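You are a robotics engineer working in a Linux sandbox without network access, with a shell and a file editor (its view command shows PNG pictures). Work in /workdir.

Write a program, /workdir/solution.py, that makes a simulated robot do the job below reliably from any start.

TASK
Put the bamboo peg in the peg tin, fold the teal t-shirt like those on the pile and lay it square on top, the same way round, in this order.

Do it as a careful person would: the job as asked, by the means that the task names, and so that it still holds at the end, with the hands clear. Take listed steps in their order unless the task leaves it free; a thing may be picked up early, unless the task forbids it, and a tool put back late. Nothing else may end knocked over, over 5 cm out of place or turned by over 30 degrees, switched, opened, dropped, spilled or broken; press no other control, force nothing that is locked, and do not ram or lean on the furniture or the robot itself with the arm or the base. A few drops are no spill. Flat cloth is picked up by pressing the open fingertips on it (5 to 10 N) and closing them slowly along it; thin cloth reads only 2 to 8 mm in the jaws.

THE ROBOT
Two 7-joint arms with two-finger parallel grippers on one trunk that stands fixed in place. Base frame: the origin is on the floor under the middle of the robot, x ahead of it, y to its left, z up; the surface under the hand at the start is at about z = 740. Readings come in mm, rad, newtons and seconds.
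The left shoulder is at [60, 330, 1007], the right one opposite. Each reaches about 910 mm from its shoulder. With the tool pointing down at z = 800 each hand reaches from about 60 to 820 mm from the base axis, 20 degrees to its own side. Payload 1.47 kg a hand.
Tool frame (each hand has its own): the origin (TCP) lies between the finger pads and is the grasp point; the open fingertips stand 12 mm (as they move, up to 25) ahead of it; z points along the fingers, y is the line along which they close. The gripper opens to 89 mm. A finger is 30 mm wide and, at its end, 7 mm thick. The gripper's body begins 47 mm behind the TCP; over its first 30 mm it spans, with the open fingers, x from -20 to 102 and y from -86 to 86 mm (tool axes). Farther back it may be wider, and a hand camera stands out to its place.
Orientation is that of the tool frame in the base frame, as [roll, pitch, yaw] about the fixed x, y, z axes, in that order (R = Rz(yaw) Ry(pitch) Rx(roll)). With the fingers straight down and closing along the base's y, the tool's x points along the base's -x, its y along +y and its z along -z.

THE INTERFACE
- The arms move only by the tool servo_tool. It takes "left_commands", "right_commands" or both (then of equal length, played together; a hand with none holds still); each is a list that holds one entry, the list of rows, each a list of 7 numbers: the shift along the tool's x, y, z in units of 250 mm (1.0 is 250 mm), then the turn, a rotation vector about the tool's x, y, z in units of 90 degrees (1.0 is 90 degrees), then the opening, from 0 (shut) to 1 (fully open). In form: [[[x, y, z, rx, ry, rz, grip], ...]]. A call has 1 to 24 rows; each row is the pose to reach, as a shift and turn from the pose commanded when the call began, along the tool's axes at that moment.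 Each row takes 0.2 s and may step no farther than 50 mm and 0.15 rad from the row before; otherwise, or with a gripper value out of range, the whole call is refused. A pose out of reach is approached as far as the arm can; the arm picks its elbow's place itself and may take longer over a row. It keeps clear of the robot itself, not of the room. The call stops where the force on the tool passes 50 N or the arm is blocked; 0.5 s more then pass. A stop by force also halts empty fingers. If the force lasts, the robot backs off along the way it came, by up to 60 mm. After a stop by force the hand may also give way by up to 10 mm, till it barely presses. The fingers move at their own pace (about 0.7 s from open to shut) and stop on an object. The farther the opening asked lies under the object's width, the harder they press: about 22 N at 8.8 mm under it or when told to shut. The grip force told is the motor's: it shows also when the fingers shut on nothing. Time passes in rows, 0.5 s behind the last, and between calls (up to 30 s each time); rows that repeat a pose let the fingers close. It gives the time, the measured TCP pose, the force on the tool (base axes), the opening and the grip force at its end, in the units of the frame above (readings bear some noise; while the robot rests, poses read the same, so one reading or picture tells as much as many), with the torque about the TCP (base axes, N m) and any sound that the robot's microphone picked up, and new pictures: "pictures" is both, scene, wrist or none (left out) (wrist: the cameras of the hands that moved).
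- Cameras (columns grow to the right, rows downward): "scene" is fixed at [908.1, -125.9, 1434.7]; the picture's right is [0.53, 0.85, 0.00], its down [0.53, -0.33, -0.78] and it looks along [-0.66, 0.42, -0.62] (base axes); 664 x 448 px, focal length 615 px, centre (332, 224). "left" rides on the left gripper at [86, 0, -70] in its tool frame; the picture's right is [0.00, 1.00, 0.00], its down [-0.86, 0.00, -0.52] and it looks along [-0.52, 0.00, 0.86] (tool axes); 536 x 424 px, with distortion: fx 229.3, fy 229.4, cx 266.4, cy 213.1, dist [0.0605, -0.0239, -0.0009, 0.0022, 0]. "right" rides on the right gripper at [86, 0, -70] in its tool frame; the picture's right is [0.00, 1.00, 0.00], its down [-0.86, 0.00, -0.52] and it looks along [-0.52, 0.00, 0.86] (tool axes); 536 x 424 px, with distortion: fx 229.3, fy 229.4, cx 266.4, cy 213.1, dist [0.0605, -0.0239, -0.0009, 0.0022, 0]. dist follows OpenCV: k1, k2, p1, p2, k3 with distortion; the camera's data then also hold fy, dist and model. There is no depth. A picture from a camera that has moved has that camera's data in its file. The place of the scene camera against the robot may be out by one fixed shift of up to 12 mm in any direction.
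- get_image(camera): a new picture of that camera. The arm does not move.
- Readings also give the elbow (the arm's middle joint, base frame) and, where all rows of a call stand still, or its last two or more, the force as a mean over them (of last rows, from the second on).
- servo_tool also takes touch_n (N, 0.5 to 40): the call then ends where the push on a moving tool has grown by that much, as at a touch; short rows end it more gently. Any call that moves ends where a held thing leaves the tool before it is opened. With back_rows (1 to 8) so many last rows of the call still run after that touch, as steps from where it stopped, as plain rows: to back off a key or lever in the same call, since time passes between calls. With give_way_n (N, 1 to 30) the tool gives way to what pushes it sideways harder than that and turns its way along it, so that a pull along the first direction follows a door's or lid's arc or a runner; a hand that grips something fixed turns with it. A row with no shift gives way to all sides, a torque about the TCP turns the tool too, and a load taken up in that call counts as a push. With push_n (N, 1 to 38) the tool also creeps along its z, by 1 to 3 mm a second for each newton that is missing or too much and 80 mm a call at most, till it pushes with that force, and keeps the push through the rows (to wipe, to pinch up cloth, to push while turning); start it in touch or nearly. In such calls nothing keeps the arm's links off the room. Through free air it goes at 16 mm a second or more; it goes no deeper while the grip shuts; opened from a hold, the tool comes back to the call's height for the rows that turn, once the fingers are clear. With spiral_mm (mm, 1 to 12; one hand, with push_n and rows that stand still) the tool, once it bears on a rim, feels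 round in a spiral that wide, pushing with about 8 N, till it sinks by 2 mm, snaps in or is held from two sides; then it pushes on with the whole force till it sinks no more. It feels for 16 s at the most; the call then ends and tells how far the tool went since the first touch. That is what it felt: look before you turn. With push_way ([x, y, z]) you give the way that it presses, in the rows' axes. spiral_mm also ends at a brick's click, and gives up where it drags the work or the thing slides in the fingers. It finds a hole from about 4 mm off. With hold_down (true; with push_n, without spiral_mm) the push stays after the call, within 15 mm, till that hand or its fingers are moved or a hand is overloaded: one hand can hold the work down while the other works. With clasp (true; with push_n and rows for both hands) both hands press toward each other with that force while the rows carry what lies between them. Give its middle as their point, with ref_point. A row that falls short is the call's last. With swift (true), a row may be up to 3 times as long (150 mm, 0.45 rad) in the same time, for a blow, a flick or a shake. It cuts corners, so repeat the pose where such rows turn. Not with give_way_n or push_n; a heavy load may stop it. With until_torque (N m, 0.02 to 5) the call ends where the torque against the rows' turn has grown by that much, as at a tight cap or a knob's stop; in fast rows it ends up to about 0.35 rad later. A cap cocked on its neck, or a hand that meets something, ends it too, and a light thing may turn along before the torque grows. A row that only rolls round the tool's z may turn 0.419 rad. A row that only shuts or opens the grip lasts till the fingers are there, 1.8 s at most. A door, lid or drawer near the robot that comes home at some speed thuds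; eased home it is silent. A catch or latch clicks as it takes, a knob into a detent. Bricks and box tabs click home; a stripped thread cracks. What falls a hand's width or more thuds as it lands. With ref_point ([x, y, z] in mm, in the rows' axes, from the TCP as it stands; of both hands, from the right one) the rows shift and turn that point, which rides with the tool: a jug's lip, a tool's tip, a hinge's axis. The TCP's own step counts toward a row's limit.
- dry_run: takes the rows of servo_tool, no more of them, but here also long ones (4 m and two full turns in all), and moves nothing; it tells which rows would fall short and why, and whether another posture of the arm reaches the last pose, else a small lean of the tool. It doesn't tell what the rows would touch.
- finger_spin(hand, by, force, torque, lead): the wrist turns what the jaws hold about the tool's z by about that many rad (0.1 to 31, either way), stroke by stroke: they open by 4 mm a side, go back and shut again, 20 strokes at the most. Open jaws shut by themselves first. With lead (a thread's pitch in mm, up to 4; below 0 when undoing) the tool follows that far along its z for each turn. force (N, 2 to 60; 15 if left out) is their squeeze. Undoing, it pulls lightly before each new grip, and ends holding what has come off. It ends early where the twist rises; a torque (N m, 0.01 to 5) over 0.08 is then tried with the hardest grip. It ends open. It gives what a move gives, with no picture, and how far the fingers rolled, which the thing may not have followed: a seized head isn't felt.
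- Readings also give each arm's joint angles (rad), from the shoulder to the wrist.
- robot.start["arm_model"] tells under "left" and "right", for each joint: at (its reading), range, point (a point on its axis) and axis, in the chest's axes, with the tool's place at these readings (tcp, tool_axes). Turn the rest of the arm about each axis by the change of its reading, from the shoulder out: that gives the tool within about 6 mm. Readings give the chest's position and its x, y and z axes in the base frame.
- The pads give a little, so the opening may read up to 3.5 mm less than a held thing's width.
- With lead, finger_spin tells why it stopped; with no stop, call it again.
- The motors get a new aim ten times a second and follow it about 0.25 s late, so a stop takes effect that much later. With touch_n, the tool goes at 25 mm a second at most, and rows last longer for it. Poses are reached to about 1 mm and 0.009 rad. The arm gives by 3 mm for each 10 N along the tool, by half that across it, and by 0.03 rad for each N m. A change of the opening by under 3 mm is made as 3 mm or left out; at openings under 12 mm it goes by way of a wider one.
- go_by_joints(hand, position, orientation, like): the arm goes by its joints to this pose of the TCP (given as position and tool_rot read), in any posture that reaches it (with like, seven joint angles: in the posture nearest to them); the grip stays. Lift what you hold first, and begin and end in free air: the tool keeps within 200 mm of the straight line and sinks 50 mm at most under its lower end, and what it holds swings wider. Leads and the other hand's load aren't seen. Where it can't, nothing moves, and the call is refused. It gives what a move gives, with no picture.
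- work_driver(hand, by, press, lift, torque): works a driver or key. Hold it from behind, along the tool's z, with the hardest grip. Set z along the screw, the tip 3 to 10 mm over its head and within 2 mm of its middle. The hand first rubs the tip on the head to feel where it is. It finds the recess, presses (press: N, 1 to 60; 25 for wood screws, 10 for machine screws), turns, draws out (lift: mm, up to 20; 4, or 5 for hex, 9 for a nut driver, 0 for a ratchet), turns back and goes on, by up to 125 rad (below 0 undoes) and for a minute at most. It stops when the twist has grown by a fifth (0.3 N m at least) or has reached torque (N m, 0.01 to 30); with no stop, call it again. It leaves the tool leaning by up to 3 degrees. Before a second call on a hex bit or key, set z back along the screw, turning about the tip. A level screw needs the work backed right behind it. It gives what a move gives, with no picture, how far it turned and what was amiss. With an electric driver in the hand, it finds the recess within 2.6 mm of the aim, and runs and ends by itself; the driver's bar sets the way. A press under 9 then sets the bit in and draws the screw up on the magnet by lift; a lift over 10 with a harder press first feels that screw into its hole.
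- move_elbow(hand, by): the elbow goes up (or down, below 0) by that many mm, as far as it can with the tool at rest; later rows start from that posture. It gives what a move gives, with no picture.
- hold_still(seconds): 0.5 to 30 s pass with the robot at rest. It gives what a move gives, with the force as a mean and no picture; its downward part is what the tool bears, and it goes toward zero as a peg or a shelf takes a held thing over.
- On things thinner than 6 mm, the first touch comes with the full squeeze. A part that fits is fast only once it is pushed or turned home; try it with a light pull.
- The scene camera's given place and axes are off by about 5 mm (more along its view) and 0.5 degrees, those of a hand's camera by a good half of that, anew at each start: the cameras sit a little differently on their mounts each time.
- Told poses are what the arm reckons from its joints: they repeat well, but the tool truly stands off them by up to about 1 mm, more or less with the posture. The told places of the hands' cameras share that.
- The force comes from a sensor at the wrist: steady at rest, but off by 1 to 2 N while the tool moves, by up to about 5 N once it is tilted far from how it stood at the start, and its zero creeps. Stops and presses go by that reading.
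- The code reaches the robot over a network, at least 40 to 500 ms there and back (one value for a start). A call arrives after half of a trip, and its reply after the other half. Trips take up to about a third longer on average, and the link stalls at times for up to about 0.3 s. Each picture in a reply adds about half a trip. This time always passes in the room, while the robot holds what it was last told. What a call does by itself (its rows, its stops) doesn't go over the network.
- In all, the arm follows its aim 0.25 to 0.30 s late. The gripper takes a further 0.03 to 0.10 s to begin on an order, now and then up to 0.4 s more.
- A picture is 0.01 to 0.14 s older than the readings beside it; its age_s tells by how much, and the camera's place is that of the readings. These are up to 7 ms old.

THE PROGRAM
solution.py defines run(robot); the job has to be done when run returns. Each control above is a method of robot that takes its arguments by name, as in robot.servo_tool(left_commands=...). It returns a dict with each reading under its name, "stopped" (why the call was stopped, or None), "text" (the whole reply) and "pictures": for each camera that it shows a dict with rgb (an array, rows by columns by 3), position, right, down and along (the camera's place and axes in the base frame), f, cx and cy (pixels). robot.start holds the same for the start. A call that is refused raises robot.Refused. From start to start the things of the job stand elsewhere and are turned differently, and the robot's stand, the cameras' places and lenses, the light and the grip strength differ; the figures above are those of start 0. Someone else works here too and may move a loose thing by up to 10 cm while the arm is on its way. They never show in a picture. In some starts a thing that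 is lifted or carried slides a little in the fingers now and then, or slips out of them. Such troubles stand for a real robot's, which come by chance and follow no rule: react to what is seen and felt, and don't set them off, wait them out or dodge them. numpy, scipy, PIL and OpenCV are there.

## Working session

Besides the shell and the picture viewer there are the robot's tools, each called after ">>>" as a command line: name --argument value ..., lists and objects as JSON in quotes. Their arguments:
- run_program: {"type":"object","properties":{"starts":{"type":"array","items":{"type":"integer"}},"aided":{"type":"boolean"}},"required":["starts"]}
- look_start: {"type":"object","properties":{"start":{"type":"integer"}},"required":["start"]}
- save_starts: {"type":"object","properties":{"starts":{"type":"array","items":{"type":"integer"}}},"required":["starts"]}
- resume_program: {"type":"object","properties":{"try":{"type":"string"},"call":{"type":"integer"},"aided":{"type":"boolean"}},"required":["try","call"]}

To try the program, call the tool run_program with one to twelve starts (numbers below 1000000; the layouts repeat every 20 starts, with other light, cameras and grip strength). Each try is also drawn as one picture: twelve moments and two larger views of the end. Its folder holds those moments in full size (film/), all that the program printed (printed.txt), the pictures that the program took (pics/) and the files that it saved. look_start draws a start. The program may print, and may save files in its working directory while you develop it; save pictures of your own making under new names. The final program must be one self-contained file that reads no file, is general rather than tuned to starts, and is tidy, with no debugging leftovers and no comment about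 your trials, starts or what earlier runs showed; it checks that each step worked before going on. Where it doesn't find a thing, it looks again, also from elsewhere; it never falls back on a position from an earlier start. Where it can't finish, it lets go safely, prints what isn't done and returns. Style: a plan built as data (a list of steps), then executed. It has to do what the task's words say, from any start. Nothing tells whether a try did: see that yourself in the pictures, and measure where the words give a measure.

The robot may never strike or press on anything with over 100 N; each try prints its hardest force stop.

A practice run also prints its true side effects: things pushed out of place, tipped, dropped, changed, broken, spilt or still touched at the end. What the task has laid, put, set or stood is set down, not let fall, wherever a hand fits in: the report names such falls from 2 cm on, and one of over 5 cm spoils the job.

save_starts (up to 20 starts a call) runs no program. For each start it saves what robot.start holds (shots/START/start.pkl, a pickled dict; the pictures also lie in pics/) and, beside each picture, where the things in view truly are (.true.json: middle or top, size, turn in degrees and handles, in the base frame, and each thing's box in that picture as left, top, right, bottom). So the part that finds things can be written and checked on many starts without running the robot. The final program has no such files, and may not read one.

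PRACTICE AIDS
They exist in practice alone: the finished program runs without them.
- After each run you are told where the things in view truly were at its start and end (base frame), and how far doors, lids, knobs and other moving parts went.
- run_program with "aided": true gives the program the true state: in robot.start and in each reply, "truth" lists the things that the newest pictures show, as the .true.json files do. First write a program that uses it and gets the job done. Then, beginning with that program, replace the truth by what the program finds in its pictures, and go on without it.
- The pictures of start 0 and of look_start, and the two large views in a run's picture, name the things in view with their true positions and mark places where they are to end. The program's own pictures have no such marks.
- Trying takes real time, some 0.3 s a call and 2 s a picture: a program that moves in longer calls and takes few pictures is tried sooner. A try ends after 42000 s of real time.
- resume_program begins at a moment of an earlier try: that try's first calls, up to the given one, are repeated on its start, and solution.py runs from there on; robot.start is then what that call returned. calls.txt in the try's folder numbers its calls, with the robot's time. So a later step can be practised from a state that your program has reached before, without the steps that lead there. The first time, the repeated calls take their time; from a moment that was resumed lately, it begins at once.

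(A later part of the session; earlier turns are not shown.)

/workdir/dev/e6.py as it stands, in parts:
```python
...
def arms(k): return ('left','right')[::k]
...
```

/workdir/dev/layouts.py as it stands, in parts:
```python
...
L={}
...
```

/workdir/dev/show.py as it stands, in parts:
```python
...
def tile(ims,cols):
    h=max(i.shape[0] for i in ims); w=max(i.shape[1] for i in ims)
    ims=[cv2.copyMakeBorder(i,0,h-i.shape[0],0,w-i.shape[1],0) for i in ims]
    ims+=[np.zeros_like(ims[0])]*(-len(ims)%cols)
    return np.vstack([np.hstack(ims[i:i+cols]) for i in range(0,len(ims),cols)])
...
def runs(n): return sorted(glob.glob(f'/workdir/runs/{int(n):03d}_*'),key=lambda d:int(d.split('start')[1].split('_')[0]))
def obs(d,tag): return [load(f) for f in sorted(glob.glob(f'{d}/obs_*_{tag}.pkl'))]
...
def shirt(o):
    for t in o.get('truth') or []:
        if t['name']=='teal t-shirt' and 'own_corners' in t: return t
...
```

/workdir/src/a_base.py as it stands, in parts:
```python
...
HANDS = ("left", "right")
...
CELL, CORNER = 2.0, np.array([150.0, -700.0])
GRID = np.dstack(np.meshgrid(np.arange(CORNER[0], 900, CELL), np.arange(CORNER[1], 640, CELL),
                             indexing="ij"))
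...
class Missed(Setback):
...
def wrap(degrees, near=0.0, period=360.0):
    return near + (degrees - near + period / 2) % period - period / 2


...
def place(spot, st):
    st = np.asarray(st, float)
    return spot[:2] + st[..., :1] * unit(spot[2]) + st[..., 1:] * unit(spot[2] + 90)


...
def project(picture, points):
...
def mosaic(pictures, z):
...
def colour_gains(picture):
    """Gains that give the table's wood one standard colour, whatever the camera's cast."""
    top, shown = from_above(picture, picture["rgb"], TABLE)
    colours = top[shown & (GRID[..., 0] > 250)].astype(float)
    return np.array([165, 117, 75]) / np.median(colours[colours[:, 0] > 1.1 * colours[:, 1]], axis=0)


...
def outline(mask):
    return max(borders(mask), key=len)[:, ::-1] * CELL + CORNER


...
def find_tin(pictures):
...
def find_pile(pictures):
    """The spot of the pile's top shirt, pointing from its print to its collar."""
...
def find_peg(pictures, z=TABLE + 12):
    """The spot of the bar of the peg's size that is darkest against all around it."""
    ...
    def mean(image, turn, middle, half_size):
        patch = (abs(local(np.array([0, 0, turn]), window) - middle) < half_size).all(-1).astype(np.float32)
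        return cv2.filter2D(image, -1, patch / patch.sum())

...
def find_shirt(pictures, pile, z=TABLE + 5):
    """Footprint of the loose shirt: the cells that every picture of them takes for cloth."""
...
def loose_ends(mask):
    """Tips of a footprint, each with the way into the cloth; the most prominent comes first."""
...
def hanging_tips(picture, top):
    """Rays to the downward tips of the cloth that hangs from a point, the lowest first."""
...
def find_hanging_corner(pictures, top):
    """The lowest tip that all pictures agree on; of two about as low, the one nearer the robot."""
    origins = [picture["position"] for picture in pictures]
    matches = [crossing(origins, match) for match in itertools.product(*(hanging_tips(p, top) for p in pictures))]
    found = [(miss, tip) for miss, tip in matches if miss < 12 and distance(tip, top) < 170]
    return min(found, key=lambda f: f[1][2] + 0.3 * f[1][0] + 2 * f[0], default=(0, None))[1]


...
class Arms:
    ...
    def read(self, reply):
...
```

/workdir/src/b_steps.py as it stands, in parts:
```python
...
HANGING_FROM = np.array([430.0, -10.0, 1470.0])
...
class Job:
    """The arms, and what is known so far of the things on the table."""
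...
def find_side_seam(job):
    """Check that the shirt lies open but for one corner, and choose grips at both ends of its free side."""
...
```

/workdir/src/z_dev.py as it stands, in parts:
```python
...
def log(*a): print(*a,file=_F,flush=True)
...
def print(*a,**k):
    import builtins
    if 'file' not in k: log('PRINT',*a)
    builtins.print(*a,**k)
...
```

```bash
cd /workdir; cat dev/layouts.py dev/vis.py dev/kin.py; ls runs/008_start209; cat runs/008_start209/log.txt | cut -c1-260 | head -120
```

```text
import json,glob,pickle,numpy as np,os
L={}
def take(s,things):
    for t in things or []:
        k=t['name']; c=t.get('centre') or t.get('top')
        if c is None: continue
        if k.startswith('folded') and c[2]>770: L.setdefault(s,{}).setdefault('pile',np.array([*c[:2],(t['yaw']+180)%180-90]))
        if k=='peg tin': L.setdefault(s,{}).setdefault('tin',np.array([*c[:2],t['yaw']]))
        if k=='bamboo peg': L.setdefault(s,{}).setdefault('peg',np.array([*c[:2],t['yaw']]))
        if k=='washing basket': L.setdefault(s,{}).setdefault('basket',np.array([*c[:2],t['yaw']]))
for s in range(20):
    for f in glob.glob(f'/workdir/shots/{s}/**/*.true.json',recursive=True): take(s,json.load(open(f))['things'])
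for f in glob.glob('/workdir/runs/0*/obs_000_survey.pkl'):
    take(int(f.split('start')[1].split('/')[0])%20,pickle.load(open(f,'rb')).get('truth'))
for s,p in {1:(383,-442,-2),3:(440,-482,-24),8:(373,-457,-10)}.items(): L[s].setdefault('pile',np.array(p,float))
import numpy as np, cv2, pickle
def project(pic,P):
    P=np.asarray(P,float); d=P-np.asarray(pic['position'])
    z=d@np.asarray(pic['along']); zz=np.maximum(z,1e-3)
    x=d@np.asarray(pic['right'])/zz; y=d@np.asarray(pic['down'])/zz
    ok=z>1
    if 'dist' in pic:
        k1,k2,p1,p2,k3=pic['dist']; r2=x*x+y*y; ok=ok&(r2<3.0)
        g=1+k1*r2+k2*r2*r2+k3*r2**3
        x,y=x*g+2*p1*x*y+p2*(r2+2*x*x),y*g+p1*(r2+2*y*y)+2*p2*x*y
    u=pic['f']*x+pic['cx']; v=pic.get('fy',pic['f'])*y+pic['cy']
    return np.where(ok,u,-1e4),np.where(ok,v,-1e4)
def ortho(pic,z=740,xr=(150,950),yr=(-600,700),res=1.):
    xs=np.arange(xr[1],xr[0],-res); ys=np.arange(yr[1],yr[0],-res)
    X,Y=np.meshgrid(xs,ys,indexing='ij')
    u,v=project(pic,np.stack([X,Y,np.full_like(X,z,dtype=float)],-1))
    return cv2.remap(np.ascontiguousarray(pic['rgb'][:,:,::-1]),u.astype('f4'),v.astype('f4'),cv2.INTER_CUBIC)
def grid(im,xr,yr,res=1.,step=100):
    for x in range(int(np.ceil(xr[0]/step))*step,xr[1],step):
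        r=int((xr[1]-x)/res); cv2.line(im,(0,r),(12,r),(255,255,255),1); cv2.putText(im,str(x),(14,r+4),0,0.4,(255,255,255),1)
        for y in range(int(np.ceil(yr[0]/step))*step,yr[1],step):
            cv2.drawMarker(im,(int((yr[1]-y)/res),r),(255,255,255),cv2.MARKER_CROSS,5)
    for y in range(int(np.ceil(yr[0]/step))*step,yr[1],step):
        c=int((yr[1]-y)/res); cv2.putText(im,str(y),(c-12,12),0,0.4,(255,255,255),1)
    return im
def load(p): return pickle.load(open(p,'rb'))
import numpy as np, pickle
from scipy.spatial.transform import Rotation as Rot
from lib0 import *
S=pickle.load(open('/workdir/shots/0/start.pkl','rb'))
def rod(a,t):
    K=np.array([[0,-a[2],a[1]],[a[2],0,-a[0]],[-a[1],a[0],0]]); return np.eye(3)+np.sin(t)*K+(1-np.cos(t))*K@K
class Kin:
    def __init__(s,h,S=S):
        m=S['arm_model'][h]; s.at=np.array(m['at']); s.rng=np.array(m['range']); s.pt=np.array(m['point'])+[0,0,1007]; s.ax=np.array(m['axis']); s.ax/=np.linalg.norm(s.ax,axis=1)[:,None]
        s.tcp=np.array(m['tcp'])+[0,0,1007]; s.R=np.array(m['tool_axes']).T
    def fk(s,q):
        R=np.eye(3); t=np.zeros(3); P=[];A=[]
        for i in range(7):
            P.append(R@s.pt[i]+t); A.append(R@s.ax[i])
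            Ri=rod(s.ax[i],q[i]-s.at[i]); t=t+R@(s.pt[i]-Ri@s.pt[i]); R=R@Ri
        return R@s.tcp+t,R@s.R,np.array(P),np.array(A)
    def ik(s,p,R,q,it=60):
        q=np.array(q,float)
        for k in range(it):
            p0,R0,P,A=s.fk(q)
            e=np.r_[(p-p0)/300,Rot.from_matrix(R@R0.T).as_rotvec()]
            if np.abs(e).max()<2e-3: return q,True
            n=np.linalg.norm(e); e=e*min(1,0.3/n)
            J=np.vstack([np.cross(A,p0-P).T/300,A.T])
            for _ in range(3):
                dq=J.T@np.linalg.solve(J@J.T+1e-3*np.eye(6),e)
                bad=((q+dq<s.rng[:,0])|(q+dq>s.rng[:,1]))&(np.abs(J).sum(0)>0)
                if not bad.any(): break
                J[:,bad]=0
            q=np.clip(q+dq,s.rng[:,0],s.rng[:,1])
        return q,False
calls.txt
film
film.png
log.txt
obs_000_survey.pkl
obs_001_heap_close.pkl
obs_002_hang0.pkl
obs_003_hang1.pkl
obs_004_hang2.pkl
obs_005_near.pkl
obs_006_catch.pkl
obs_007_look1.pkl
obs_008_side_close.pkl
obs_009_sideup.pkl
obs_010_sidelay.pkl
obs_011_flap1.pkl
obs_012_look2.pkl
obs_013_flap2_close.pkl
obs_014_flap2.pkl
obs_015_look3.pkl
obs_016_end_close.pkl
obs_017_half.pkl
obs_018_look4.pkl
obs_019_packet_close.pkl
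obs_020_packetup.pkl
obs_021_overpile.pkl
obs_022_place.pkl
obs_023_place_rel.pkl
obs_024_final.pkl
pics
printed.txt
solution.py
(1, 'rot', 'new', 'shoulder', 88, (18, 0.6))
1 [joints] t=3.6 wall=7 l:[470, 330, 1170] F[0.1, 0.0, -0.1] w88.8 r:[463, 20, 1008] F[-0.2, -0.2, 0.1] w88.8 
2 [joints] t=7.6 wall=15 l:[470, 330, 1170] F[0.0, 0.1, 0.0] w88.8 r:[471, -230, 1170] F[0.2, -0.2, 0.3] w88.8 
3 [survey] t=8.7 wall=20 l:[470, 330, 1170] F[0.2, 0.1, 0.0] w88.8 r:[471, -230, 1170] F[-0.1, -0.3, 0.2] w88.8 
      obs 0 own [[324, 110, 741], [396, 118, 741], [452, 16, 741], [348, 191, 741]] neck [487.0, 92.0, 745.0] open 0.21 top 851.0
      tin [492.8 440.  233. ] 0.084
      pile [ 377.2 -364.6   14.8] 0.084
spot [240.  36.   0.]
spot [235.7   0.7  12. ]
corners [(array([452.7,   1. ]), 187), (array([495.2,  53.5]), 148), (array([397.2,  15. ]), 146), (array([336.6, 212.2]), 142), (array([308.8, 170.1]), 142)]
4 [turn] t=14.7 wall=33 l:[340, 250, 1040] F[-1.2, 0.3, -1.3] w70.8 r:[453, 21, 921] F[-0.4, -0.5, 0.3] w48.9 
5 [heap_pre] t=16.1 wall=37 l:[340, 250, 1040] F[-1.3, 0.3, -1.2] w70.8 r:[452, 21, 831] F[-0.3, 0.4, 0.4] w48.9 
6 [heap_close] t=20.6 wall=152 l:[340, 250, 1040] F[-1.2, 0.2, -1.2] w70.8 r:[454, 20, 742] F[-0.6, -0.6, 6.0] w5.2 
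      obs 1 own [[324, 110, 741], [396, 118, 741], [453, 17, 754], [348, 191, 741]] neck [487.0, 92.0, 745.0] open 0.19 top 850.0
7 [lift] t=26.4 wall=337 l:[340, 250, 1040] F[-1.4, 0.3, -1.2] w70.8 r:[435, -6, 1313] F[-0.7, 0.5, -1.3] w4.8 
8 [lift] t=30.2 wall=451 l:[340, 250, 1040] F[-1.2, 0.3, -1.2] w70.8 r:[429, -10, 1470] F[-1.2, 0.0, 0.0] w4.8 
9 [hang0] t=31.2 wall=481 l:[340, 250, 1040] F[-1.2, 0.3, -1.1] w70.8 r:[429, -10, 1470] F[-1.4, 0.0, 0.1] w4.8 
      obs 2 own [[392, 17, 988], [351, -26, 1145], [430, -19, 1479], [478, -27, 1005]] neck [427.0, 63.0, 1241.0] open 0.1 top 1495.0
10 [hang1] t=33.0 wall=523 l:[380, 230, 900] F[-1.4, 0.2, -1.5] w70.8 r:[429, -10, 1470] F[-1.3, 0.1, 0.0] w4.8 
      obs 3 own [[391, 16, 988], [351, -28, 1145], [430, -19, 1479], [478, -26, 1005]] neck [427.0, 63.0, 1241.0] open 0.1 top 1495.0
11 [hang2] t=34.7 wall=559 l:[450, 230, 991] F[-1.0, 0.3, -1.6] w70.8 r:[429, -10, 1470] F[-1.0, -0.1, 0.1] w4.8 
      obs 4 own [[390, 16, 988], [351, -28, 1145], [430, -19, 1479], [478, -26, 1005]] neck [426.0, 63.0, 1241.0] open 0.1 top 1495.0
12 [near] t=37.1 wall=622 l:[390, 103, 975] F[-1.3, 0.4, -1.2] w70.8 r:[429, -10, 1470] F[-1.4, 0.1, 0.1] w4.8 
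      obs 5 own [[390, 15, 988], [351, -28, 1145], [430, -19, 1479], [478, -26, 1005]] neck [426.0, 63.0, 1241.0] open 0.1 top 1495.0
13 [catch] t=41.8 wall=729 l:[390, -1, 999] F[-1.3, 0.2, -1.3] w2.8 r:[429, -10, 1470] F[-0.9, -0.4, 0.3] w4.8 
      obs 6 own [[390, 14, 987], [350, -26, 1145], [430, -20, 1479], [476, -27, 1005]] neck [426.0, 62.0, 1241.0] open 0.1 top 1495.0
span 470.30262200645154
14 [lay1] t=47.6 wall=905 l:[336, 277, 755] F[0.2, -2.6, -0.6] w2.8 r:[335, -188, 761] F[-0.2, 2.3, 0.1] w4.8 
15 [rel1] t=49.8 wall=989 l:[336, 292, 835] F[0.1, 0.0, -0.1] w39.6 r:[335, -200, 841] F[-0.1, -0.1, -0.2] w39.6 
16 [look1] t=53.2 wall=1002 l:[521, 174, 1149] F[0.0, 0.2, -0.1] w88.8 r:[520, -124, 1150] F[0.2, -0.2, 0.4] w88.8 
      obs 7 own [[321, 220, 742], [462, 21, 746], [336, -196, 772], [584, 113, 741]] neck [535.0, -144.0, 742.0] open 0.64 top 781.0
fit 0.119 [ 537.1 -157.1  146.2] [-172.2 -300.9]
axis 146.23319784494765
      snap [586.3 114.4] [-4.2  5.6]
      snap [276.2 216.9] [48.3 -8.1]
17 [over] t=58.8 wall=1014 l:[284, 205, 880] F[0.0, 0.0, 0.2] w39.6 r:[556, 28, 880] F[-0.4, -0.4, -0.4] w39.6 
18 [side_pre] t=60.2 wall=1017 l:[284, 202, 831] F[-0.1, 0.2, 0.1] w39.6 r:[557, 29, 830] F[-0.2, -0.1, 0.4] w39.6 
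19 [side_close] t=63.7 wall=1100 l:[275, 187, 740] F[0.3, 2.1, 3.6] w2.8 r:[557, 30, 743] F[-0.7, -0.7, 5.5] w3.6 
      obs 8 own [[295, 200, 742], [466, 22, 743], [349, -197, 771], [590, 91, 744]] neck [547.0, -130.0, 742.0] open 0.63 top 779.0
ds 319.7722872273045 model 330.0
20 [sideup] t=69.7 wall=1291 l:[647, -57, 1151] F[-0.7, 0.8, -0.5] w2.4 r:[389, -230, 1154] F[-0.2, -0.1, -0.2] w3.6 
21 [sideup] t=71.3 wall=1399 l:[675, -112, 1147] F[-0.4, 0.8, -1.0] w2.4 r:[384, -242, 1152] F[0.4, -0.5, -0.2] w3.6 
      obs 9 own [[666, -131, 1150], [664, -103, 854], [401, -217, 767], [397, -267, 1084]] neck [315.0, -248.0, 998.0] open 0.13 top 1162.0
22 [sidelay] t=76.0 wall=1602 l:[607, 222, 786] F[0.0, -0.3, 0.2] w2.4 r:[293, 158, 788] F[-0.4, -0.4, 0.1] w3.6 
      obs 10 own [[597, 202, 792], [667, -20, 742], [382, -181, 750], [309, 102, 750]] neck [246.0, 21.0, 742.0] open 0.77 top 802.0
23 [flap1] t=79.4 wall=1698 l:[626, 133, 752] F[0.3, 0.2, 0.2] w2.4 r:[315, 63, 752] F[-0.2, 0.2, 0.8] w3.6 
      obs 11 own [[612, 116, 745], [667, -20, 742], [382, -181, 750], [315, 95, 744]] neck [245.0, 18.0, 742.0] open 0.67 top 775.0
24 [flap1_rel] t=82.0 wall=1736 l:[632, 105, 833] F[0.2, 0.4, 0.4] w35.1 r:[321, 35, 832] F[-0.5, 0.1, 0.0] w35.6 
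25 [look2] t=84.7 wall=1742 l:[491, 195, 1149] F[0.2, 0.2, -0.5] w88.8 r:[491, -106, 1150] F[0.2, -0.2, 0.2] w88.8 
      obs 12 own [[607, 107, 749], [666, -25, 742], [382, -181, 751], [317, 77, 745]] neck [248.0, 0.0, 742.0] open 0.67 top 780.0
profile s 8.0 417.0 [(50, -146, 80), (120, -215, 86), (190, -137, 94), (260, -129, 101), (330, -121, 100), (400, -111, 98)]
pose [206.6  -1.2  17.7] planned [235.7   0.7  12. ]
      snap [ 388.4 -208.7] [ 0. 17.]
26 [flap2_pre] t=89.2 wall=1747 l:[648, -28, 834] F[-0.1, 0.0, -0.1] w40.0 r:[333, -116, 829] F[-0.2, -0.2, -0.1] w40.0 
27 [flap2_close] t=92.7 wall=1799 l:[641, -12, 742] F[0.6, -0.3, 3.7] w3.2 r:[335, -114, 743] F[-0.7, -1.7, 13.2] w6.0 
      obs 13 own [[609, 108, 750], [660, -6, 741], [369, -175, 749], [317, 77, 745]] neck [250.0, -4.0, 742.0] open 0.66 top 780.0
28 [flap2] t=97.5 wall=1929 l:[611, 79, 749] F[-0.7, 0.2, 0.1] w3.2 r:[293, -20, 750] F[0.7, -0.3, 1.2] w3.6 
      obs 14 own [[610, 109, 749], [630, 84, 748], [330, -88, 753], [317, 77, 745]] neck [247.0, -1.0, 743.0] open 0.47 top 780.0
29 [flap2_rel] t=99.9 wall=1990 l:[602, 106, 828] F[-0.7, 0.3, -1.0] w35.1 r:[286, 7, 829] F[0.4, -0.7, -0.2] w35.6 
30 [look3] t=103.4 wall=2007 l:[490, 195, 1151] F[0.0, 0.0, -0.1] w88.8 r:[490, -103, 1150] F[-0.1, -0.7, 0.0] w88.8 
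      obs 15 own [[608, 134, 756], [620, 108, 756], [335, -88, 749], [316, 77, 745]] neck [248.0, -2.0, 742.0] open 0.47 top 780.0
profile s 34.0 444.0 [(50, -84, 57), (120, -120, 66), (190, -92, 66), (260, -93, 68), (330, -85, 70), (400, -73, 77)]
31 [end_pre] t=108.9 wall=2014 l:[596, 187, 829] F[-0.2, 0.2, 0.0] w44.8 r:[634, 76, 832] F[0.0, -0.1, 0.1] w44.8 
32 [end_close] t=112.5 wall=2092 l:[580, 181, 747] F[1.6, 1.0, 5.7] w4.3 r:[614, 72, 746] F[0.7, 0.9, 4.9] w5.2 
      obs 16 own [[599, 145, 777], [615, 110, 766], [344, -87, 749], [318, 78, 745]] neck [253.0, -5.0, 742.0] open 0.46 top 777.0
33 [half] t=116.4 wall=2248 l:[275, 54, 766] F[-0.3, 0.5, -0.1] w4.1 r:[309, -55, 767] F[0.0, -0.4, -0.2] w4.8 
      obs 17 own [[273, 3, 781], [289, -16, 788], [343, -88, 747], [317, 78, 744]] neck [253.0, -5.0, 743.0] open 0.26 top 788.0
34 [half_rel] t=119.9 wall=2321 l:[247, 46, 846] F[-0.4, 0.7, -0.2] w36.0 r:[283, -63, 847] F[-0.6, -0.6, -0.4] w35.6 
35 [look4] t=124.5 wall=2330 l:[401, 194, 1150] F[-0.1, 0.4, 0.1] w88.3 r:[399, -104, 1151] F[0.1, -0.3, 0.2] w88.8 
      obs 18 own [[238, 10, 742], [265, -19, 748], [344, -88, 748], [318, 78, 744]] neck [253.0, -5.0, 742.0] open 0.26 top 787.0
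profile s 36.0 247.0 [(50, -96, 58), (120, -126, 67), (190, -104, 75)]
36 [packet_pre] t=129.0 wall=2337 l:[250, 50, 819] F[0.0, 0.7, -0.6] w53.6 r:[286, -62, 820] F[0.0, -0.6, -0.5] w52.8 
37 [packet_close] t=133.2 wall=2423 l:[270, 53, 749] F[-1.8, 0.3, 5.2] w6.9 r:[306, -54, 749] F[-2.2, -0.3, 4.3] w6.9 
      obs 19 own [[265, 30, 749], [278, -22, 755], [346, -88, 748], [321, 79, 744]] neck [274.0, 2.0, 752.0] open 0.24 top 778.0
38 [packetup] t=137.1 wall=2519 l:[379, 90, 986] F[-0.2, 0.2, -0.3] w4.8 r:[413, -20, 985] F[-0.7, 0.0, -0.6] w6.0 
      obs 20 own [[373, 71, 990], [383, 11, 989], [435, -52, 942], [383, -19, 805]] neck [376.0, -40.0, 926.0] open 0.11 top 1013.0
39 [overpile] t=141.4 wall=2674 l:[249, -340, 985] F[-0.1, 0.4, -0.3] w4.8 r:[277, -450, 985] F[-0.4, -0.3, -0.4] w6.0 
      obs 21 own [[242, -358, 990], [249, -419, 991], [294, -484, 942], [235, -409, 805]] neck [236.0, -455.0, 926.0] open 0.12 top 1014.0
40 [place] t=145.6 wall=2798 l:[418, -294, 807] F[-0.3, 0.0, 0.7] w4.8 r:[448, -406, 808] F[-0.1, 0.1, 3.4] w5.2 
      obs 22 own [[413, -310, 818], [432, -375, 830], [439, -443, 793], [260, -422, 805]] neck [388.0, -402.0, 832.0] open 0.25 top 853.0
41 [place_rel] t=148.1 wall=2875 l:[462, -282, 885] F[-0.7, -0.1, -1.1] w44.8 r:[491, -394, 888] F[0.1, -0.2, 0.7] w44.0 
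      obs 23 own [[460, -308, 822], [482, -352, 814], [439, -442, 793], [258, -423, 801]] neck [382.0, -399.0, 837.0] open 0.29 top 853.0
42 [final] t=152.0 wall=2901 l:[293, -46, 901] F[-1.0, 0.4, -0.8] w88.8 r:[396, -359, 1060] F[-0.2, -0.6, 0.1] w88.8 
      obs 24 own [[460, -308, 822], [482, -352, 814], [439, -442, 793], [258, -423, 801]] neck [382.0, -399.0, 837.0] open 0.29 top 853.0
```

```bash
cd /workdir; cat > dev/new.py <<'EOF'
import sys,time; sys.path.insert(0,'/workdir/dev')
from show import tile,lab,runs,obs,bgr,shirt,ortho,load
import glob,os
exec(open('/workdir/src/a_base.py').read()+open('/workdir/src/b_steps.py').read())
np.set_printoptions(precision=1,suppress=True,linewidth=200)
def arr(p): return {k:(np.asarray(v) if isinstance(v,(list,tuple)) else v) for k,v in p.items()}
def gained(p,g): return {**p,'rgb':(p['rgb']*g).clip(0,255).astype(np.uint8)}
def oldpics(d,tag):
    o=obs(d,tag); s=obs(d,'survey')[0]
    if not o: return None,None
    return o[-1],[gained(o[-1]['pictures'][h],colour_gains(s['pictures'][h])) for h in HANDS if h in o[-1]['pictures']]
def sn(d): return int(d.split('start')[1].split('_')[0])
EOF
cat > /tmp/t1.py <<'EOF'
exec(open('/workdir/dev/new.py').read())
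from layouts import L
for d in runs(6)+runs(7)[-2:]+runs(8):
    o,P=oldpics(d,'survey'); l=L[sn(d)%20]
    t0=time.process_time(); tin=find_tin(P); t1=time.process_time(); pile=find_pile(P); t2=time.process_time(); peg=find_peg(P); t3=time.process_time()
    m=find_shirt(P,pile) if pile is not None else None
    e=loose_ends(m)[:2] if m is not None else None
    f=lambda a,b: None if a is None or b is None else np.r_[a[:2]-b[:2],wrap(a[2]-b[2],0,180)]
    print(sn(d),'tin',f(tin,l.get('tin')),'pile',f(pile,l.get('pile')),'peg',f(peg,l.get('peg')),'ends',[x[0] for x in e] if e else None,'S',shirt(o)['own_corners'][2][:2],'%.1f %.1f %.1f'%(t1-t0,t2-t1,t3-t2))
EOF
python3 /tmp/t1.py
```

```text
100 tin [-3.7 -2.5 -0.6] pile [-0.8 -0.1 -1.8] peg [-1.2 -1.1 -0.1] ends [array([447. ,   2.6]), array([393.6,  10.8])] S [452.0, 16.0] 0.1 0.1 2.1
101 tin [1.7 1.3 0.8] pile [1.9 1.2 0. ] peg [ 4.7 -0.7 -0.7] ends [array([450.3, -97.6]), array([392.8, -87.8])] S [452.0, -84.0] 0.1 0.1 2.2
102 tin [ 1.2 -1.6 -0.7] pile [ 3.6  4.7 -0.8] peg [ 2.9 -0.8  0.2] ends [array([451.8,   1. ]), array([399.5,  11.5])] S [452.0, 16.0] 0.1 0.1 2.1
103 tin [ 2.4 -3.4  0.8] pile [ 2.5  0.7 -1.1] peg [ 3.8 -2.1 -1.1] ends [array([ 452. , -103.6]), array([394. , -93.3])] S [452.0, -84.0] 0.1 0.1 2.2
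104 tin [ 1.2 -0.4  1.1] pile [ 3.6 -1.  -1.6] peg [ 4.2 -3.1  0.6] ends [array([448.8,   2.1]), array([397.6,  12.1])] S [452.0, 16.0] 0.1 0.1 2.2
105 tin [8.  7.3 0.5] pile [-3.   3.7 -1.1] peg [ 8.3  5.4 -1. ] ends [array([448.9,   2. ]), array([396.3,  13.5])] S [452.0, 16.0] 0.1 0.1 2.1
106 tin [ 5.2  5.9 -0.1] pile [ 6.4  1.4 -1.7] peg [ 6.2  5.4 -1.2] ends [array([451.9, -51.2]), array([396. , -41.2])] S [452.0, -34.0] 0.1 0.1 2.2
107 tin [ 3.1  5.5 -0. ] pile [ 3.9 -0.8 -1.4] peg [ 6.5  5.8 -0.3] ends [array([454.3, -47.6]), array([394.8, -33.9])] S [452.0, -34.0] 0.1 0.1 2.1
108 tin [2.4 2.5 0.9] pile [ 1.   0.7 -1. ] peg [5.9 2.  0.8] ends [array([ 450.9, -102.4]), array([389.5, -89.7])] S [452.0, -84.0] 0.1 0.1 2.2
109 tin [-1.3 -0.2 -1.5] pile [ 7.4  2.1 -0.9] peg [ 0.  -1.1 -0.5] ends [array([455.4,   0.7]), array([397.2,  11.4])] S [452.0, 16.0] 0.1 0.1 2.1
136 tin [4.7 3.2 1. ] pile [-3.6 -1.6  0.8] peg [ 7.1  0.9 -1. ] ends [array([451.6,   6.2]), array([392.1,  16.8])] S [452.0, 16.0] 0.1 0.1 2.2
140 tin [0.3 4.4 1.9] pile [ 1.7 -1.4 -0.6] peg [ 1.9  5.6 -1.4] ends [array([451.3,  -1.9]), array([391.5,  11.3])] S [452.0, 16.0] 0.1 0.1 2.2
200 tin [-0.9  0.   0.2] pile [-4.6  5.2 -1.9] peg [ 0.1  0.3 -0.3] ends [array([444.8,   6.2]), array([395.3,  16.9])] S [452.0, 16.0] 0.1 0.1 2.2
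201 tin [0.9 3.1 0.7] pile [ 0.1 -2.1  1.1] peg [ 1.7  2.3 -0.8] ends [array([446.8, -99. ]), array([392., -88.])] S [452.0, -84.0] 0.1 0.1 2.3
205 tin [4.8 5.  0.2] pile [ 4.1  3.9 -1.5] peg [ 5.8  1.3 -0.2] ends [array([451.1,   2.6]), array([399.1,  12.5])] S [452.0, 16.0] 0.1 0.1 2.2
209 tin [ 2.3  2.4 -1.8] pile [ 4.1  1.2 -1.1] peg [4.2 1.8 0.2] ends [array([450.5,   0.9]), array([495.9,  54.2])] S [452.0, 16.0] 0.1 0.1 2.2
216 tin [ 4.1 -1.6 -0.9] pile [ 3.2 -2.1 -0.4] peg [ 6.4 -3.2 -0.8] ends [array([450.2,   0.2]), array([397. ,  10.5])] S [452.0, 16.0] 0.1 0.1 2.2
220 tin [-5.1 -4.5 -0.5] pile [ 6.8 -3.7 -0.4] peg [-4.8 -4.9 -0.5] ends [array([456.2,   0.4]), array([395.9,  10.2])] S [452.0, 16.0] 0.1 0.1 2.1
225 tin [-0.5  2.5 -0.9] pile [-1.7  6.5 -1.8] peg [ 0.8  2.3 -0.6] ends [array([446.6,  -1. ]), array([393.6,  11.3])] S [452.0, 16.0] 0.1 0.1 2.1
229 tin [ 1.4 -2.5 -0.6] pile [-1.   2.5 -1.2] peg [ 4.6 -3.6  0.2] ends [array([446.8,  -1. ]), array([390.8,  10.1])] S [452.0, 16.0] 0.1 0.1 2.0
236 tin [-0.8  6.6  0.6] pile [4.3 7.1 1.2] peg [-0.7  4.3 -0.4] ends [array([452.8,   8.5]), array([395.9,  18. ])] S [452.0, 16.0] 0.1 0.1 2.1
240 tin [-0.1 -0.4 -0.9] pile [-1.1 -0.1 -2. ] peg [ 3.4  3.1 -1.9] ends [array([448.1,  -1.7]), array([392. ,  10.3])] S [452.0, 16.0] 0.1 0.1 2.0
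245 tin [ 6.7  6.4 -0.9] pile [ 5.5  0.4 -0.3] peg [ 9.9  3.1 -0.3] ends [array([457. ,   4.6]), array([400.5,  18.4])] S [452.0, 16.0] 0.1 0.1 1.9
249 tin [ 2.9  2.2 -0.2] pile [ 1.4  3.6 -0.8] peg [ 4.8  2.  -1. ] ends [array([448.9,   3. ]), array([499.9,  83.7])] S [452.0, 16.0] 0.1 0.1 2.0
```

```bash
cd /workdir; cat > /tmp/t2.py <<'EOF'
exec(open('/workdir/dev/new.py').read())
from layouts import L
for d in runs(8):
    s=obs(d,'survey')[0]; g=colour_gains(s['pictures']['left'])
    O=[obs(d,f'hang{i}')[0] for i in range(3)]
    P=[gained(o['pictures']['left'],g) for o in O]
    t0=time.process_time(); c=find_hanging_corner(P,HANGING_FROM); t=shirt(O[-1])
    print(sn(d),c,None if c is None else c-t['own_corners'][0],'%.1f'%(time.process_time()-t0))
class A:
    def look(s,*a): return s.P
ims=[]
for d in runs(8):
    o,P=oldpics(d,'look1')
    if o is None: continue
    job=Job.__new__(Job); job.arms=A(); job.arms.P=P; job.pile=L[sn(d)%20]['pile']; job.shirt=np.array([330,30,0.])
    t0=time.process_time()
    try: find_side_seam(job); r=(job.grips,job.axis)
    except Setback as e: r=e
    print(sn(d),r,np.array(shirt(o)['own_corners'])[:,:2].astype(int).tolist(),'%.1f'%(time.process_time()-t0))
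    im=mosaic(P,745)[0].astype('u1')[:,:,::-1].copy()
    px=lambda p:tuple(int(v) for v in ((np.array(p[:2])-CORNER)/CELL)[::-1])
    cv2.polylines(im,[np.array([px(p) for p in outline(job.footprint)])],True,(0,255,255),1)
    if isinstance(r,tuple):
        for h in HANDS: cv2.circle(im,px(job.grips[h]),4,(0,0,255),-1)
    c=px(GRID[job.footprint].mean(0)); im=im[:300,max(0,c[0]-160):c[0]+160][::-1,::-1]
    ims.append(lab(im,str(sn(d))))
cv2.imwrite('v/a.jpg',tile(ims,4))
EOF
python3 /tmp/t2.py
```

```text
200 None None 0.0
201 None None 0.0
205 [482.5   6.4 988.7] [90.5 -4.6  0.7] 0.0
209 [479.5 -31.  994.2] [ 89.5 -47.    6.2] 0.0Traceback (most recent call last):
  File "/tmp/t2.py", line 6, in <module>
    P=[gained(o['pictures']['left'],g) for o in O]
              ~~~~~~~~~~~~~^^^^^^^^
KeyError: 'left'
```

```bash
cd /workdir; grep -n "hang" runs/008_start216/log.txt | cut -c1-200; cat > /tmp/t3.py <<'EOF'
exec(open('/workdir/dev/new.py').read())
ims=[]
for d in runs(8):
    s=obs(d,'survey')[0]; g=colour_gains(s['pictures']['left'])
    O=[obs(d,f'hang{i}')[0] for i in range(3)]
    print(sn(d),[list(o['pictures']) for o in O])
    if sn(d) in (200,201,205,209):
      for o in O:
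        p=gained(o['pictures']['left'],g); im=bgr(p)[:260]
        for k,dd in enumerate(hanging_tips(p,HANGING_FROM)):
            u,v=project(p,p['position']+300*dd); cv2.circle(im,(int(u),int(v)),4,(0,0,255),1)
        u,v=project(p,np.array(shirt(o)['own_corners'][0])); cv2.circle(im,(int(u),int(v)),2,(0,255,0),-1)
        ims.append(lab(im,str(sn(d))))
cv2.imwrite('v/a.jpg',tile(ims,3))
EOF
python3 /tmp/t3.py
```

```text
17:9 [hang0] t=26.5 wall=400 l:[430, 10, 1470] F[0.5, 0.3, -0.7] w4.0 r:[340, -250, 1039] F[-2.2, 0.4, -1.2] w70.9 
19:10 [hang1] t=28.1 wall=453 l:[430, 10, 1470] F[0.5, 0.4, -0.9] w4.0 r:[380, -230, 900] F[-2.2, 0.1, -1.7] w70.9 
21:11 [hang2] t=29.4 wall=499 l:[430, 10, 1470] F[0.5, 0.6, -1.0] w4.0 r:[450, -230, 991] F[-2.1, 0.4, -1.4] w70.9 
200 [['left'], ['left'], ['left']]
201 [['left'], ['left'], ['left']]
205 [['left'], ['left'], ['left']]
209 [['left'], ['left'], ['left']]
216 [['right'], ['right'], ['right']]
220 [['left'], ['left'], ['left']]
225 [['left'], ['left'], ['left']]
229 [['left'], ['left'], ['left']]
236 [['right'], ['right'], ['right']]
240 [['right'], ['right'], ['right']]
245 [['right'], ['right'], ['right']]
249 [['right'], ['right'], ['right']]
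```

View /workdir/v/a.jpg

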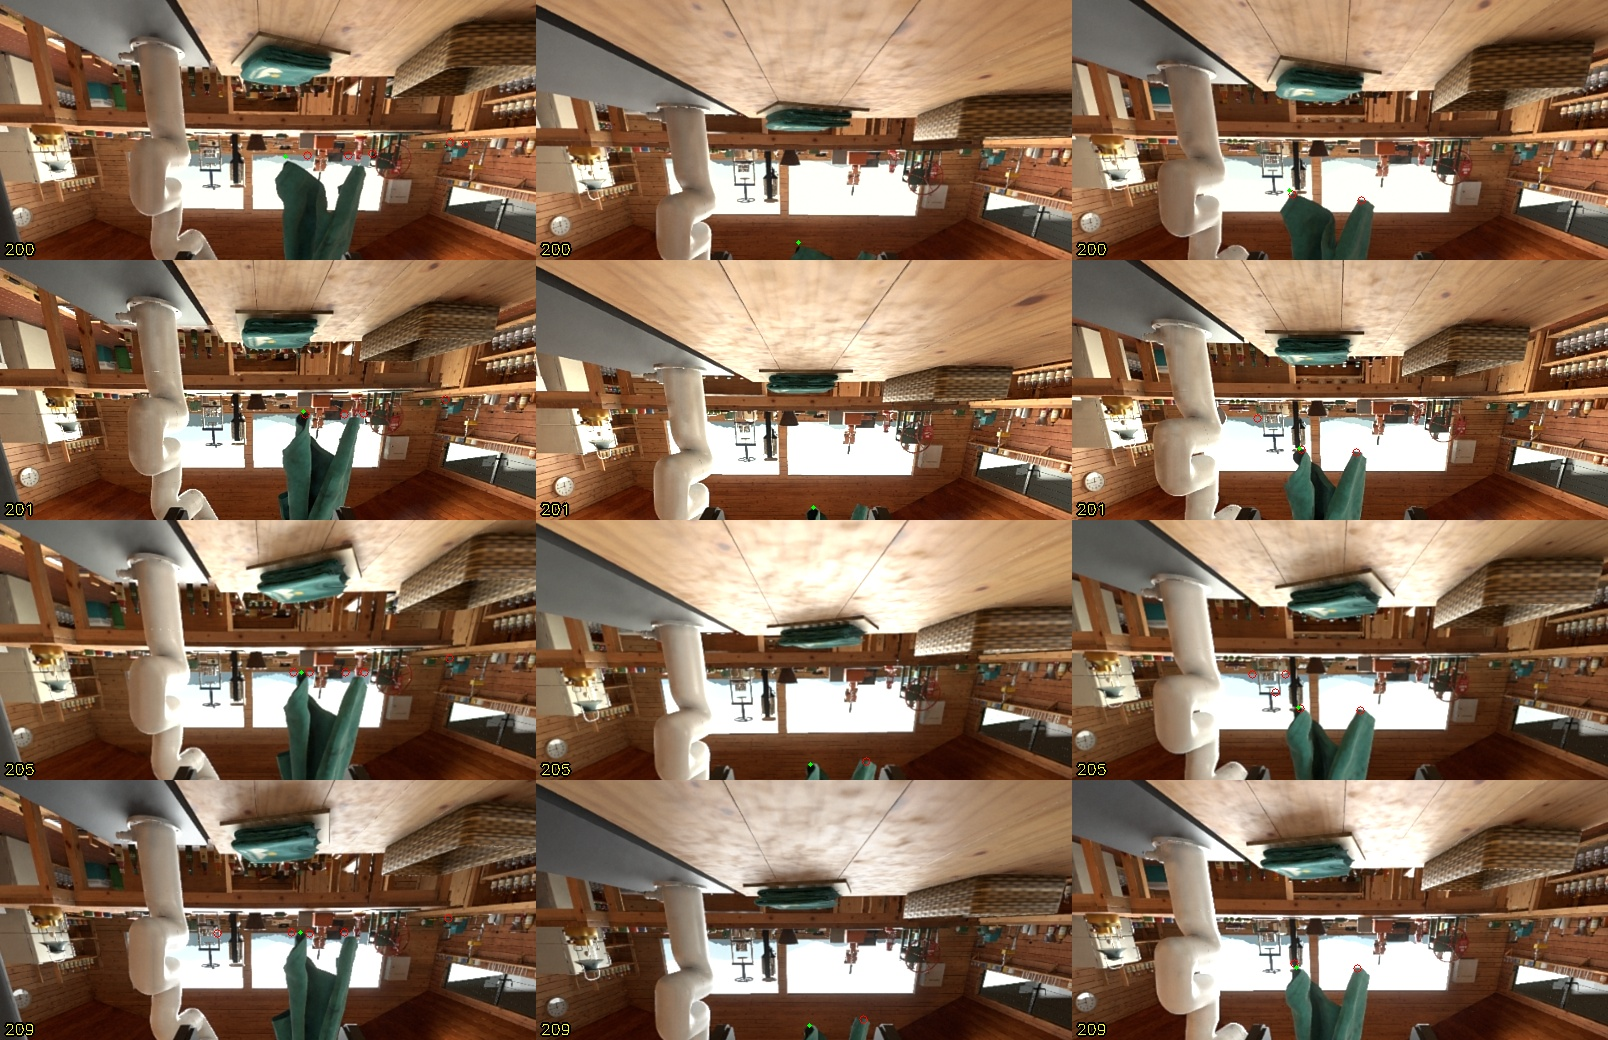

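```bash
cd /workdir; python3 - <<'EOF'
s=open('/tmp/t2.py').read()
a=s.index('for d in runs(8):'); b=s.index('class A')
open('/tmp/t2.py','w').write(s[:a]+s[b:])
EOF
python3 /tmp/t2.py
```

```text
200 ({'left': array([314.3, 288.6]), 'right': array([573.1,  67.2])}, np.float64(137.04920754134582)) [[334, 302], [439, 66], [300, -202], [607, 133]] 0.3
201 ({'left': array([308.7, 262.4]), 'right': array([584.3,  31.1])}, np.float64(137.02751740381586)) [[335, 271], [460, 46], [304, -230], [618, 101]] 0.3
205 ({'left': array([301.9, 241.8]), 'right': array([576.8,  60.3])}, np.float64(144.5391681540474)) [[291, 258], [448, 49], [345, -168], [594, 132]] 0.4
209 ({'left': array([328.4, 193. ]), 'right': array([565.7,  32.9])}, np.float64(146.26989031382698)) [[321, 220], [462, 21], [336, -196], [584, 113]] 0.4
216 the shirt has not come open [[512, 64], [341, -121], [658, -2], [320, 243]] 0.4
220 ({'left': array([328.9, 211.4]), 'right': array([563.3,  33.8])}, np.float64(143.95103147466784)) [[322, 238], [454, 32], [327, -200], [590, 115]] 0.4
225 ({'left': array([313. , 297.1]), 'right': array([552.7,  92.7])}, np.float64(140.1812677083243)) [[335, 310], [486, 65], [304, -187], [580, 164]] 0.3
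229 ({'left': array([318.6, 253.3]), 'right': array([571.4,  46. ])}, np.float64(139.18247430494637)) [[313, 278], [476, 46], [301, -220], [603, 119]] 0.4
236 the shirt has not come open [[514, 70], [335, -165], [584, -30], [330, 307]] 0.3
240 the shirt has not come open [[452, 54], [298, -139], [620, -17], [333, 297]] 0.3
245 the shirt has not come open [[521, 44], [334, -130], [640, -13], [337, 232]] 0.3
249 the shirt has not come open [[442, 56], [343, -126], [583, -52], [328, 315]] 0.4
```

View /workdir/v/a.jpg

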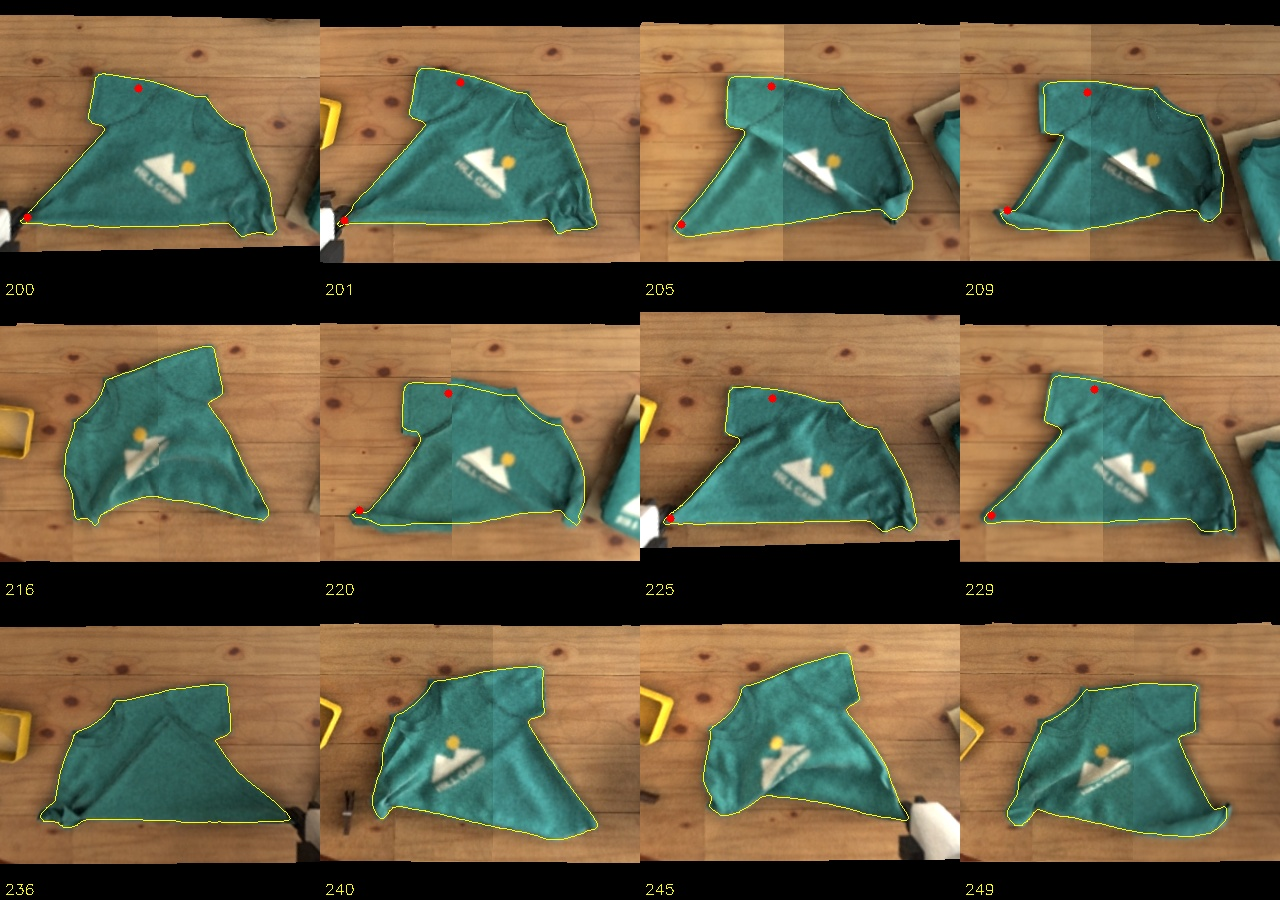

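```bash
cd /workdir; cat > /tmp/t4.py <<'EOF'
exec(open('/workdir/dev/new.py').read())
from layouts import L
import re
class A:
    def look(s,*a): return s.P
ims=[]
for tag,fn in (('look2',find_right_side),('look3',find_hem),('look4',find_packet)):
  for d in runs(8):
    if sn(d) in (216,236,240,245,249): continue
    o,P=oldpics(d,tag)
    if o is None: ims.append(np.zeros((10,10,3),'u1')); continue
    sp=np.array(re.findall(r'spot \[(.*?)\]',open(d+'/log.txt').read())[1].split(),float)
    job=Job.__new__(Job); job.arms=A(); job.arms.P=P; job.pile=L[sn(d)%20]['pile']; job.shirt=sp; job.grips={}; job.search=lambda *a: job.pile
    try: fn(job); r='ok'
    except Setback as e: r=e
    print(tag,sn(d),r,job.shirt,{k:v for k,v in job.__dict__.items() if k in('crease','grips','hem','fold','length')})
    im=mosaic(P,745)[0].astype('u1')[:,:,::-1].copy()
    px=lambda p:tuple(int(v) for v in ((np.array(p[:2])-CORNER)/CELL)[::-1])
    cv2.polylines(im,[np.array([px(p) for p in outline(job.footprint)])],True,(0,255,255),1)
    for st in list(job.grips.values())+[getattr(job,'hem',(0,0)),getattr(job,'fold',(0,0))]: cv2.circle(im,px(place(job.shirt,st)),3,(0,0,255),-1)
    cv2.line(im,px(job.shirt),px(place(job.shirt,(430,0))),(255,0,0),1)
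    c=px(GRID[job.footprint].mean(0)); im=im[:300,max(0,c[0]-110):c[0]+110][::-1,::-1]
    ims.append(lab(im,str(sn(d))))
cv2.imwrite('v/a.jpg',tile(ims,7))
EOF
python3 /tmp/t4.py
```

```text
look2 200 the shirt does not lie flat on its face [323.4  -2.1  18.5] {'grips': {'left': array([311.4, -95. ]), 'right': array([  81.4, -203.2])}, 'crease': np.float64(93.0)}
look2 201 the shirt does not lie flat on its face [241.1  -7.1  13.9] {'grips': {'left': array([405.3, -68. ]), 'right': array([ 145. , -204.6])}, 'crease': np.float64(93.0)}
look2 205 ok [243.6  13.4  14.1] {'grips': {'left': array([ 384.5, -149.5]), 'right': array([ 119.5, -222.9])}, 'crease': np.float64(93.0)}
look2 209 ok [238.8  -6.1  16.2] {'grips': {'left': array([ 388.2, -124.8]), 'right': array([  99.7, -208.5])}, 'crease': np.float64(93.0)}
look2 225 the shirt does not lie flat on its face [284.6   3.8  14.9] {'grips': {'left': array([358.7, -78.1]), 'right': array([ 119.2, -201.9])}, 'crease': np.float64(93.0)}
look2 229 the shirt does not lie flat on its face [297.6 -14.1  16.9] {'grips': {'left': array([ 321.4, -129.9]), 'right': array([  61. , -199.2])}, 'crease': np.float64(93.0)}
look3 201 the sides are not folded in evenly [240.7   0.2  21. ] {'grips': {}, 'hem': array([414. ,   3.8])}
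look3 205 ok [247.8  16.5  14.6] {'grips': {}, 'hem': array([418.7,   5.5])}
look3 209 ok [246.7 -21.5  22.5] {'grips': {}, 'hem': array([406.7,   4.3])}
look3 229 ok [290.   32.   14.1] {'grips': {}, 'hem': array([361.4,  -3.4])}
look4 201 ok [235.7  -4.5  12. ] {'grips': {}, 'fold': array([244.7,  27.5]), 'length': np.float64(230.14645028579625)}
look4 205 ok [235.7  11.7  12. ] {'grips': {}, 'fold': array([266.4,   8.5]), 'length': np.float64(244.57540428511885)}
look4 209 ok [235.7   0.7  12. ] {'grips': {}, 'fold': array([217. ,  12.5]), 'length': np.float64(213.761397925683)}
look4 229 the packet is not of the pile's size [235.7   2.7  12. ] {'grips': {}, 'fold': array([241.1,  19.3]), 'length': np.float64(175.64127309814842)}
```

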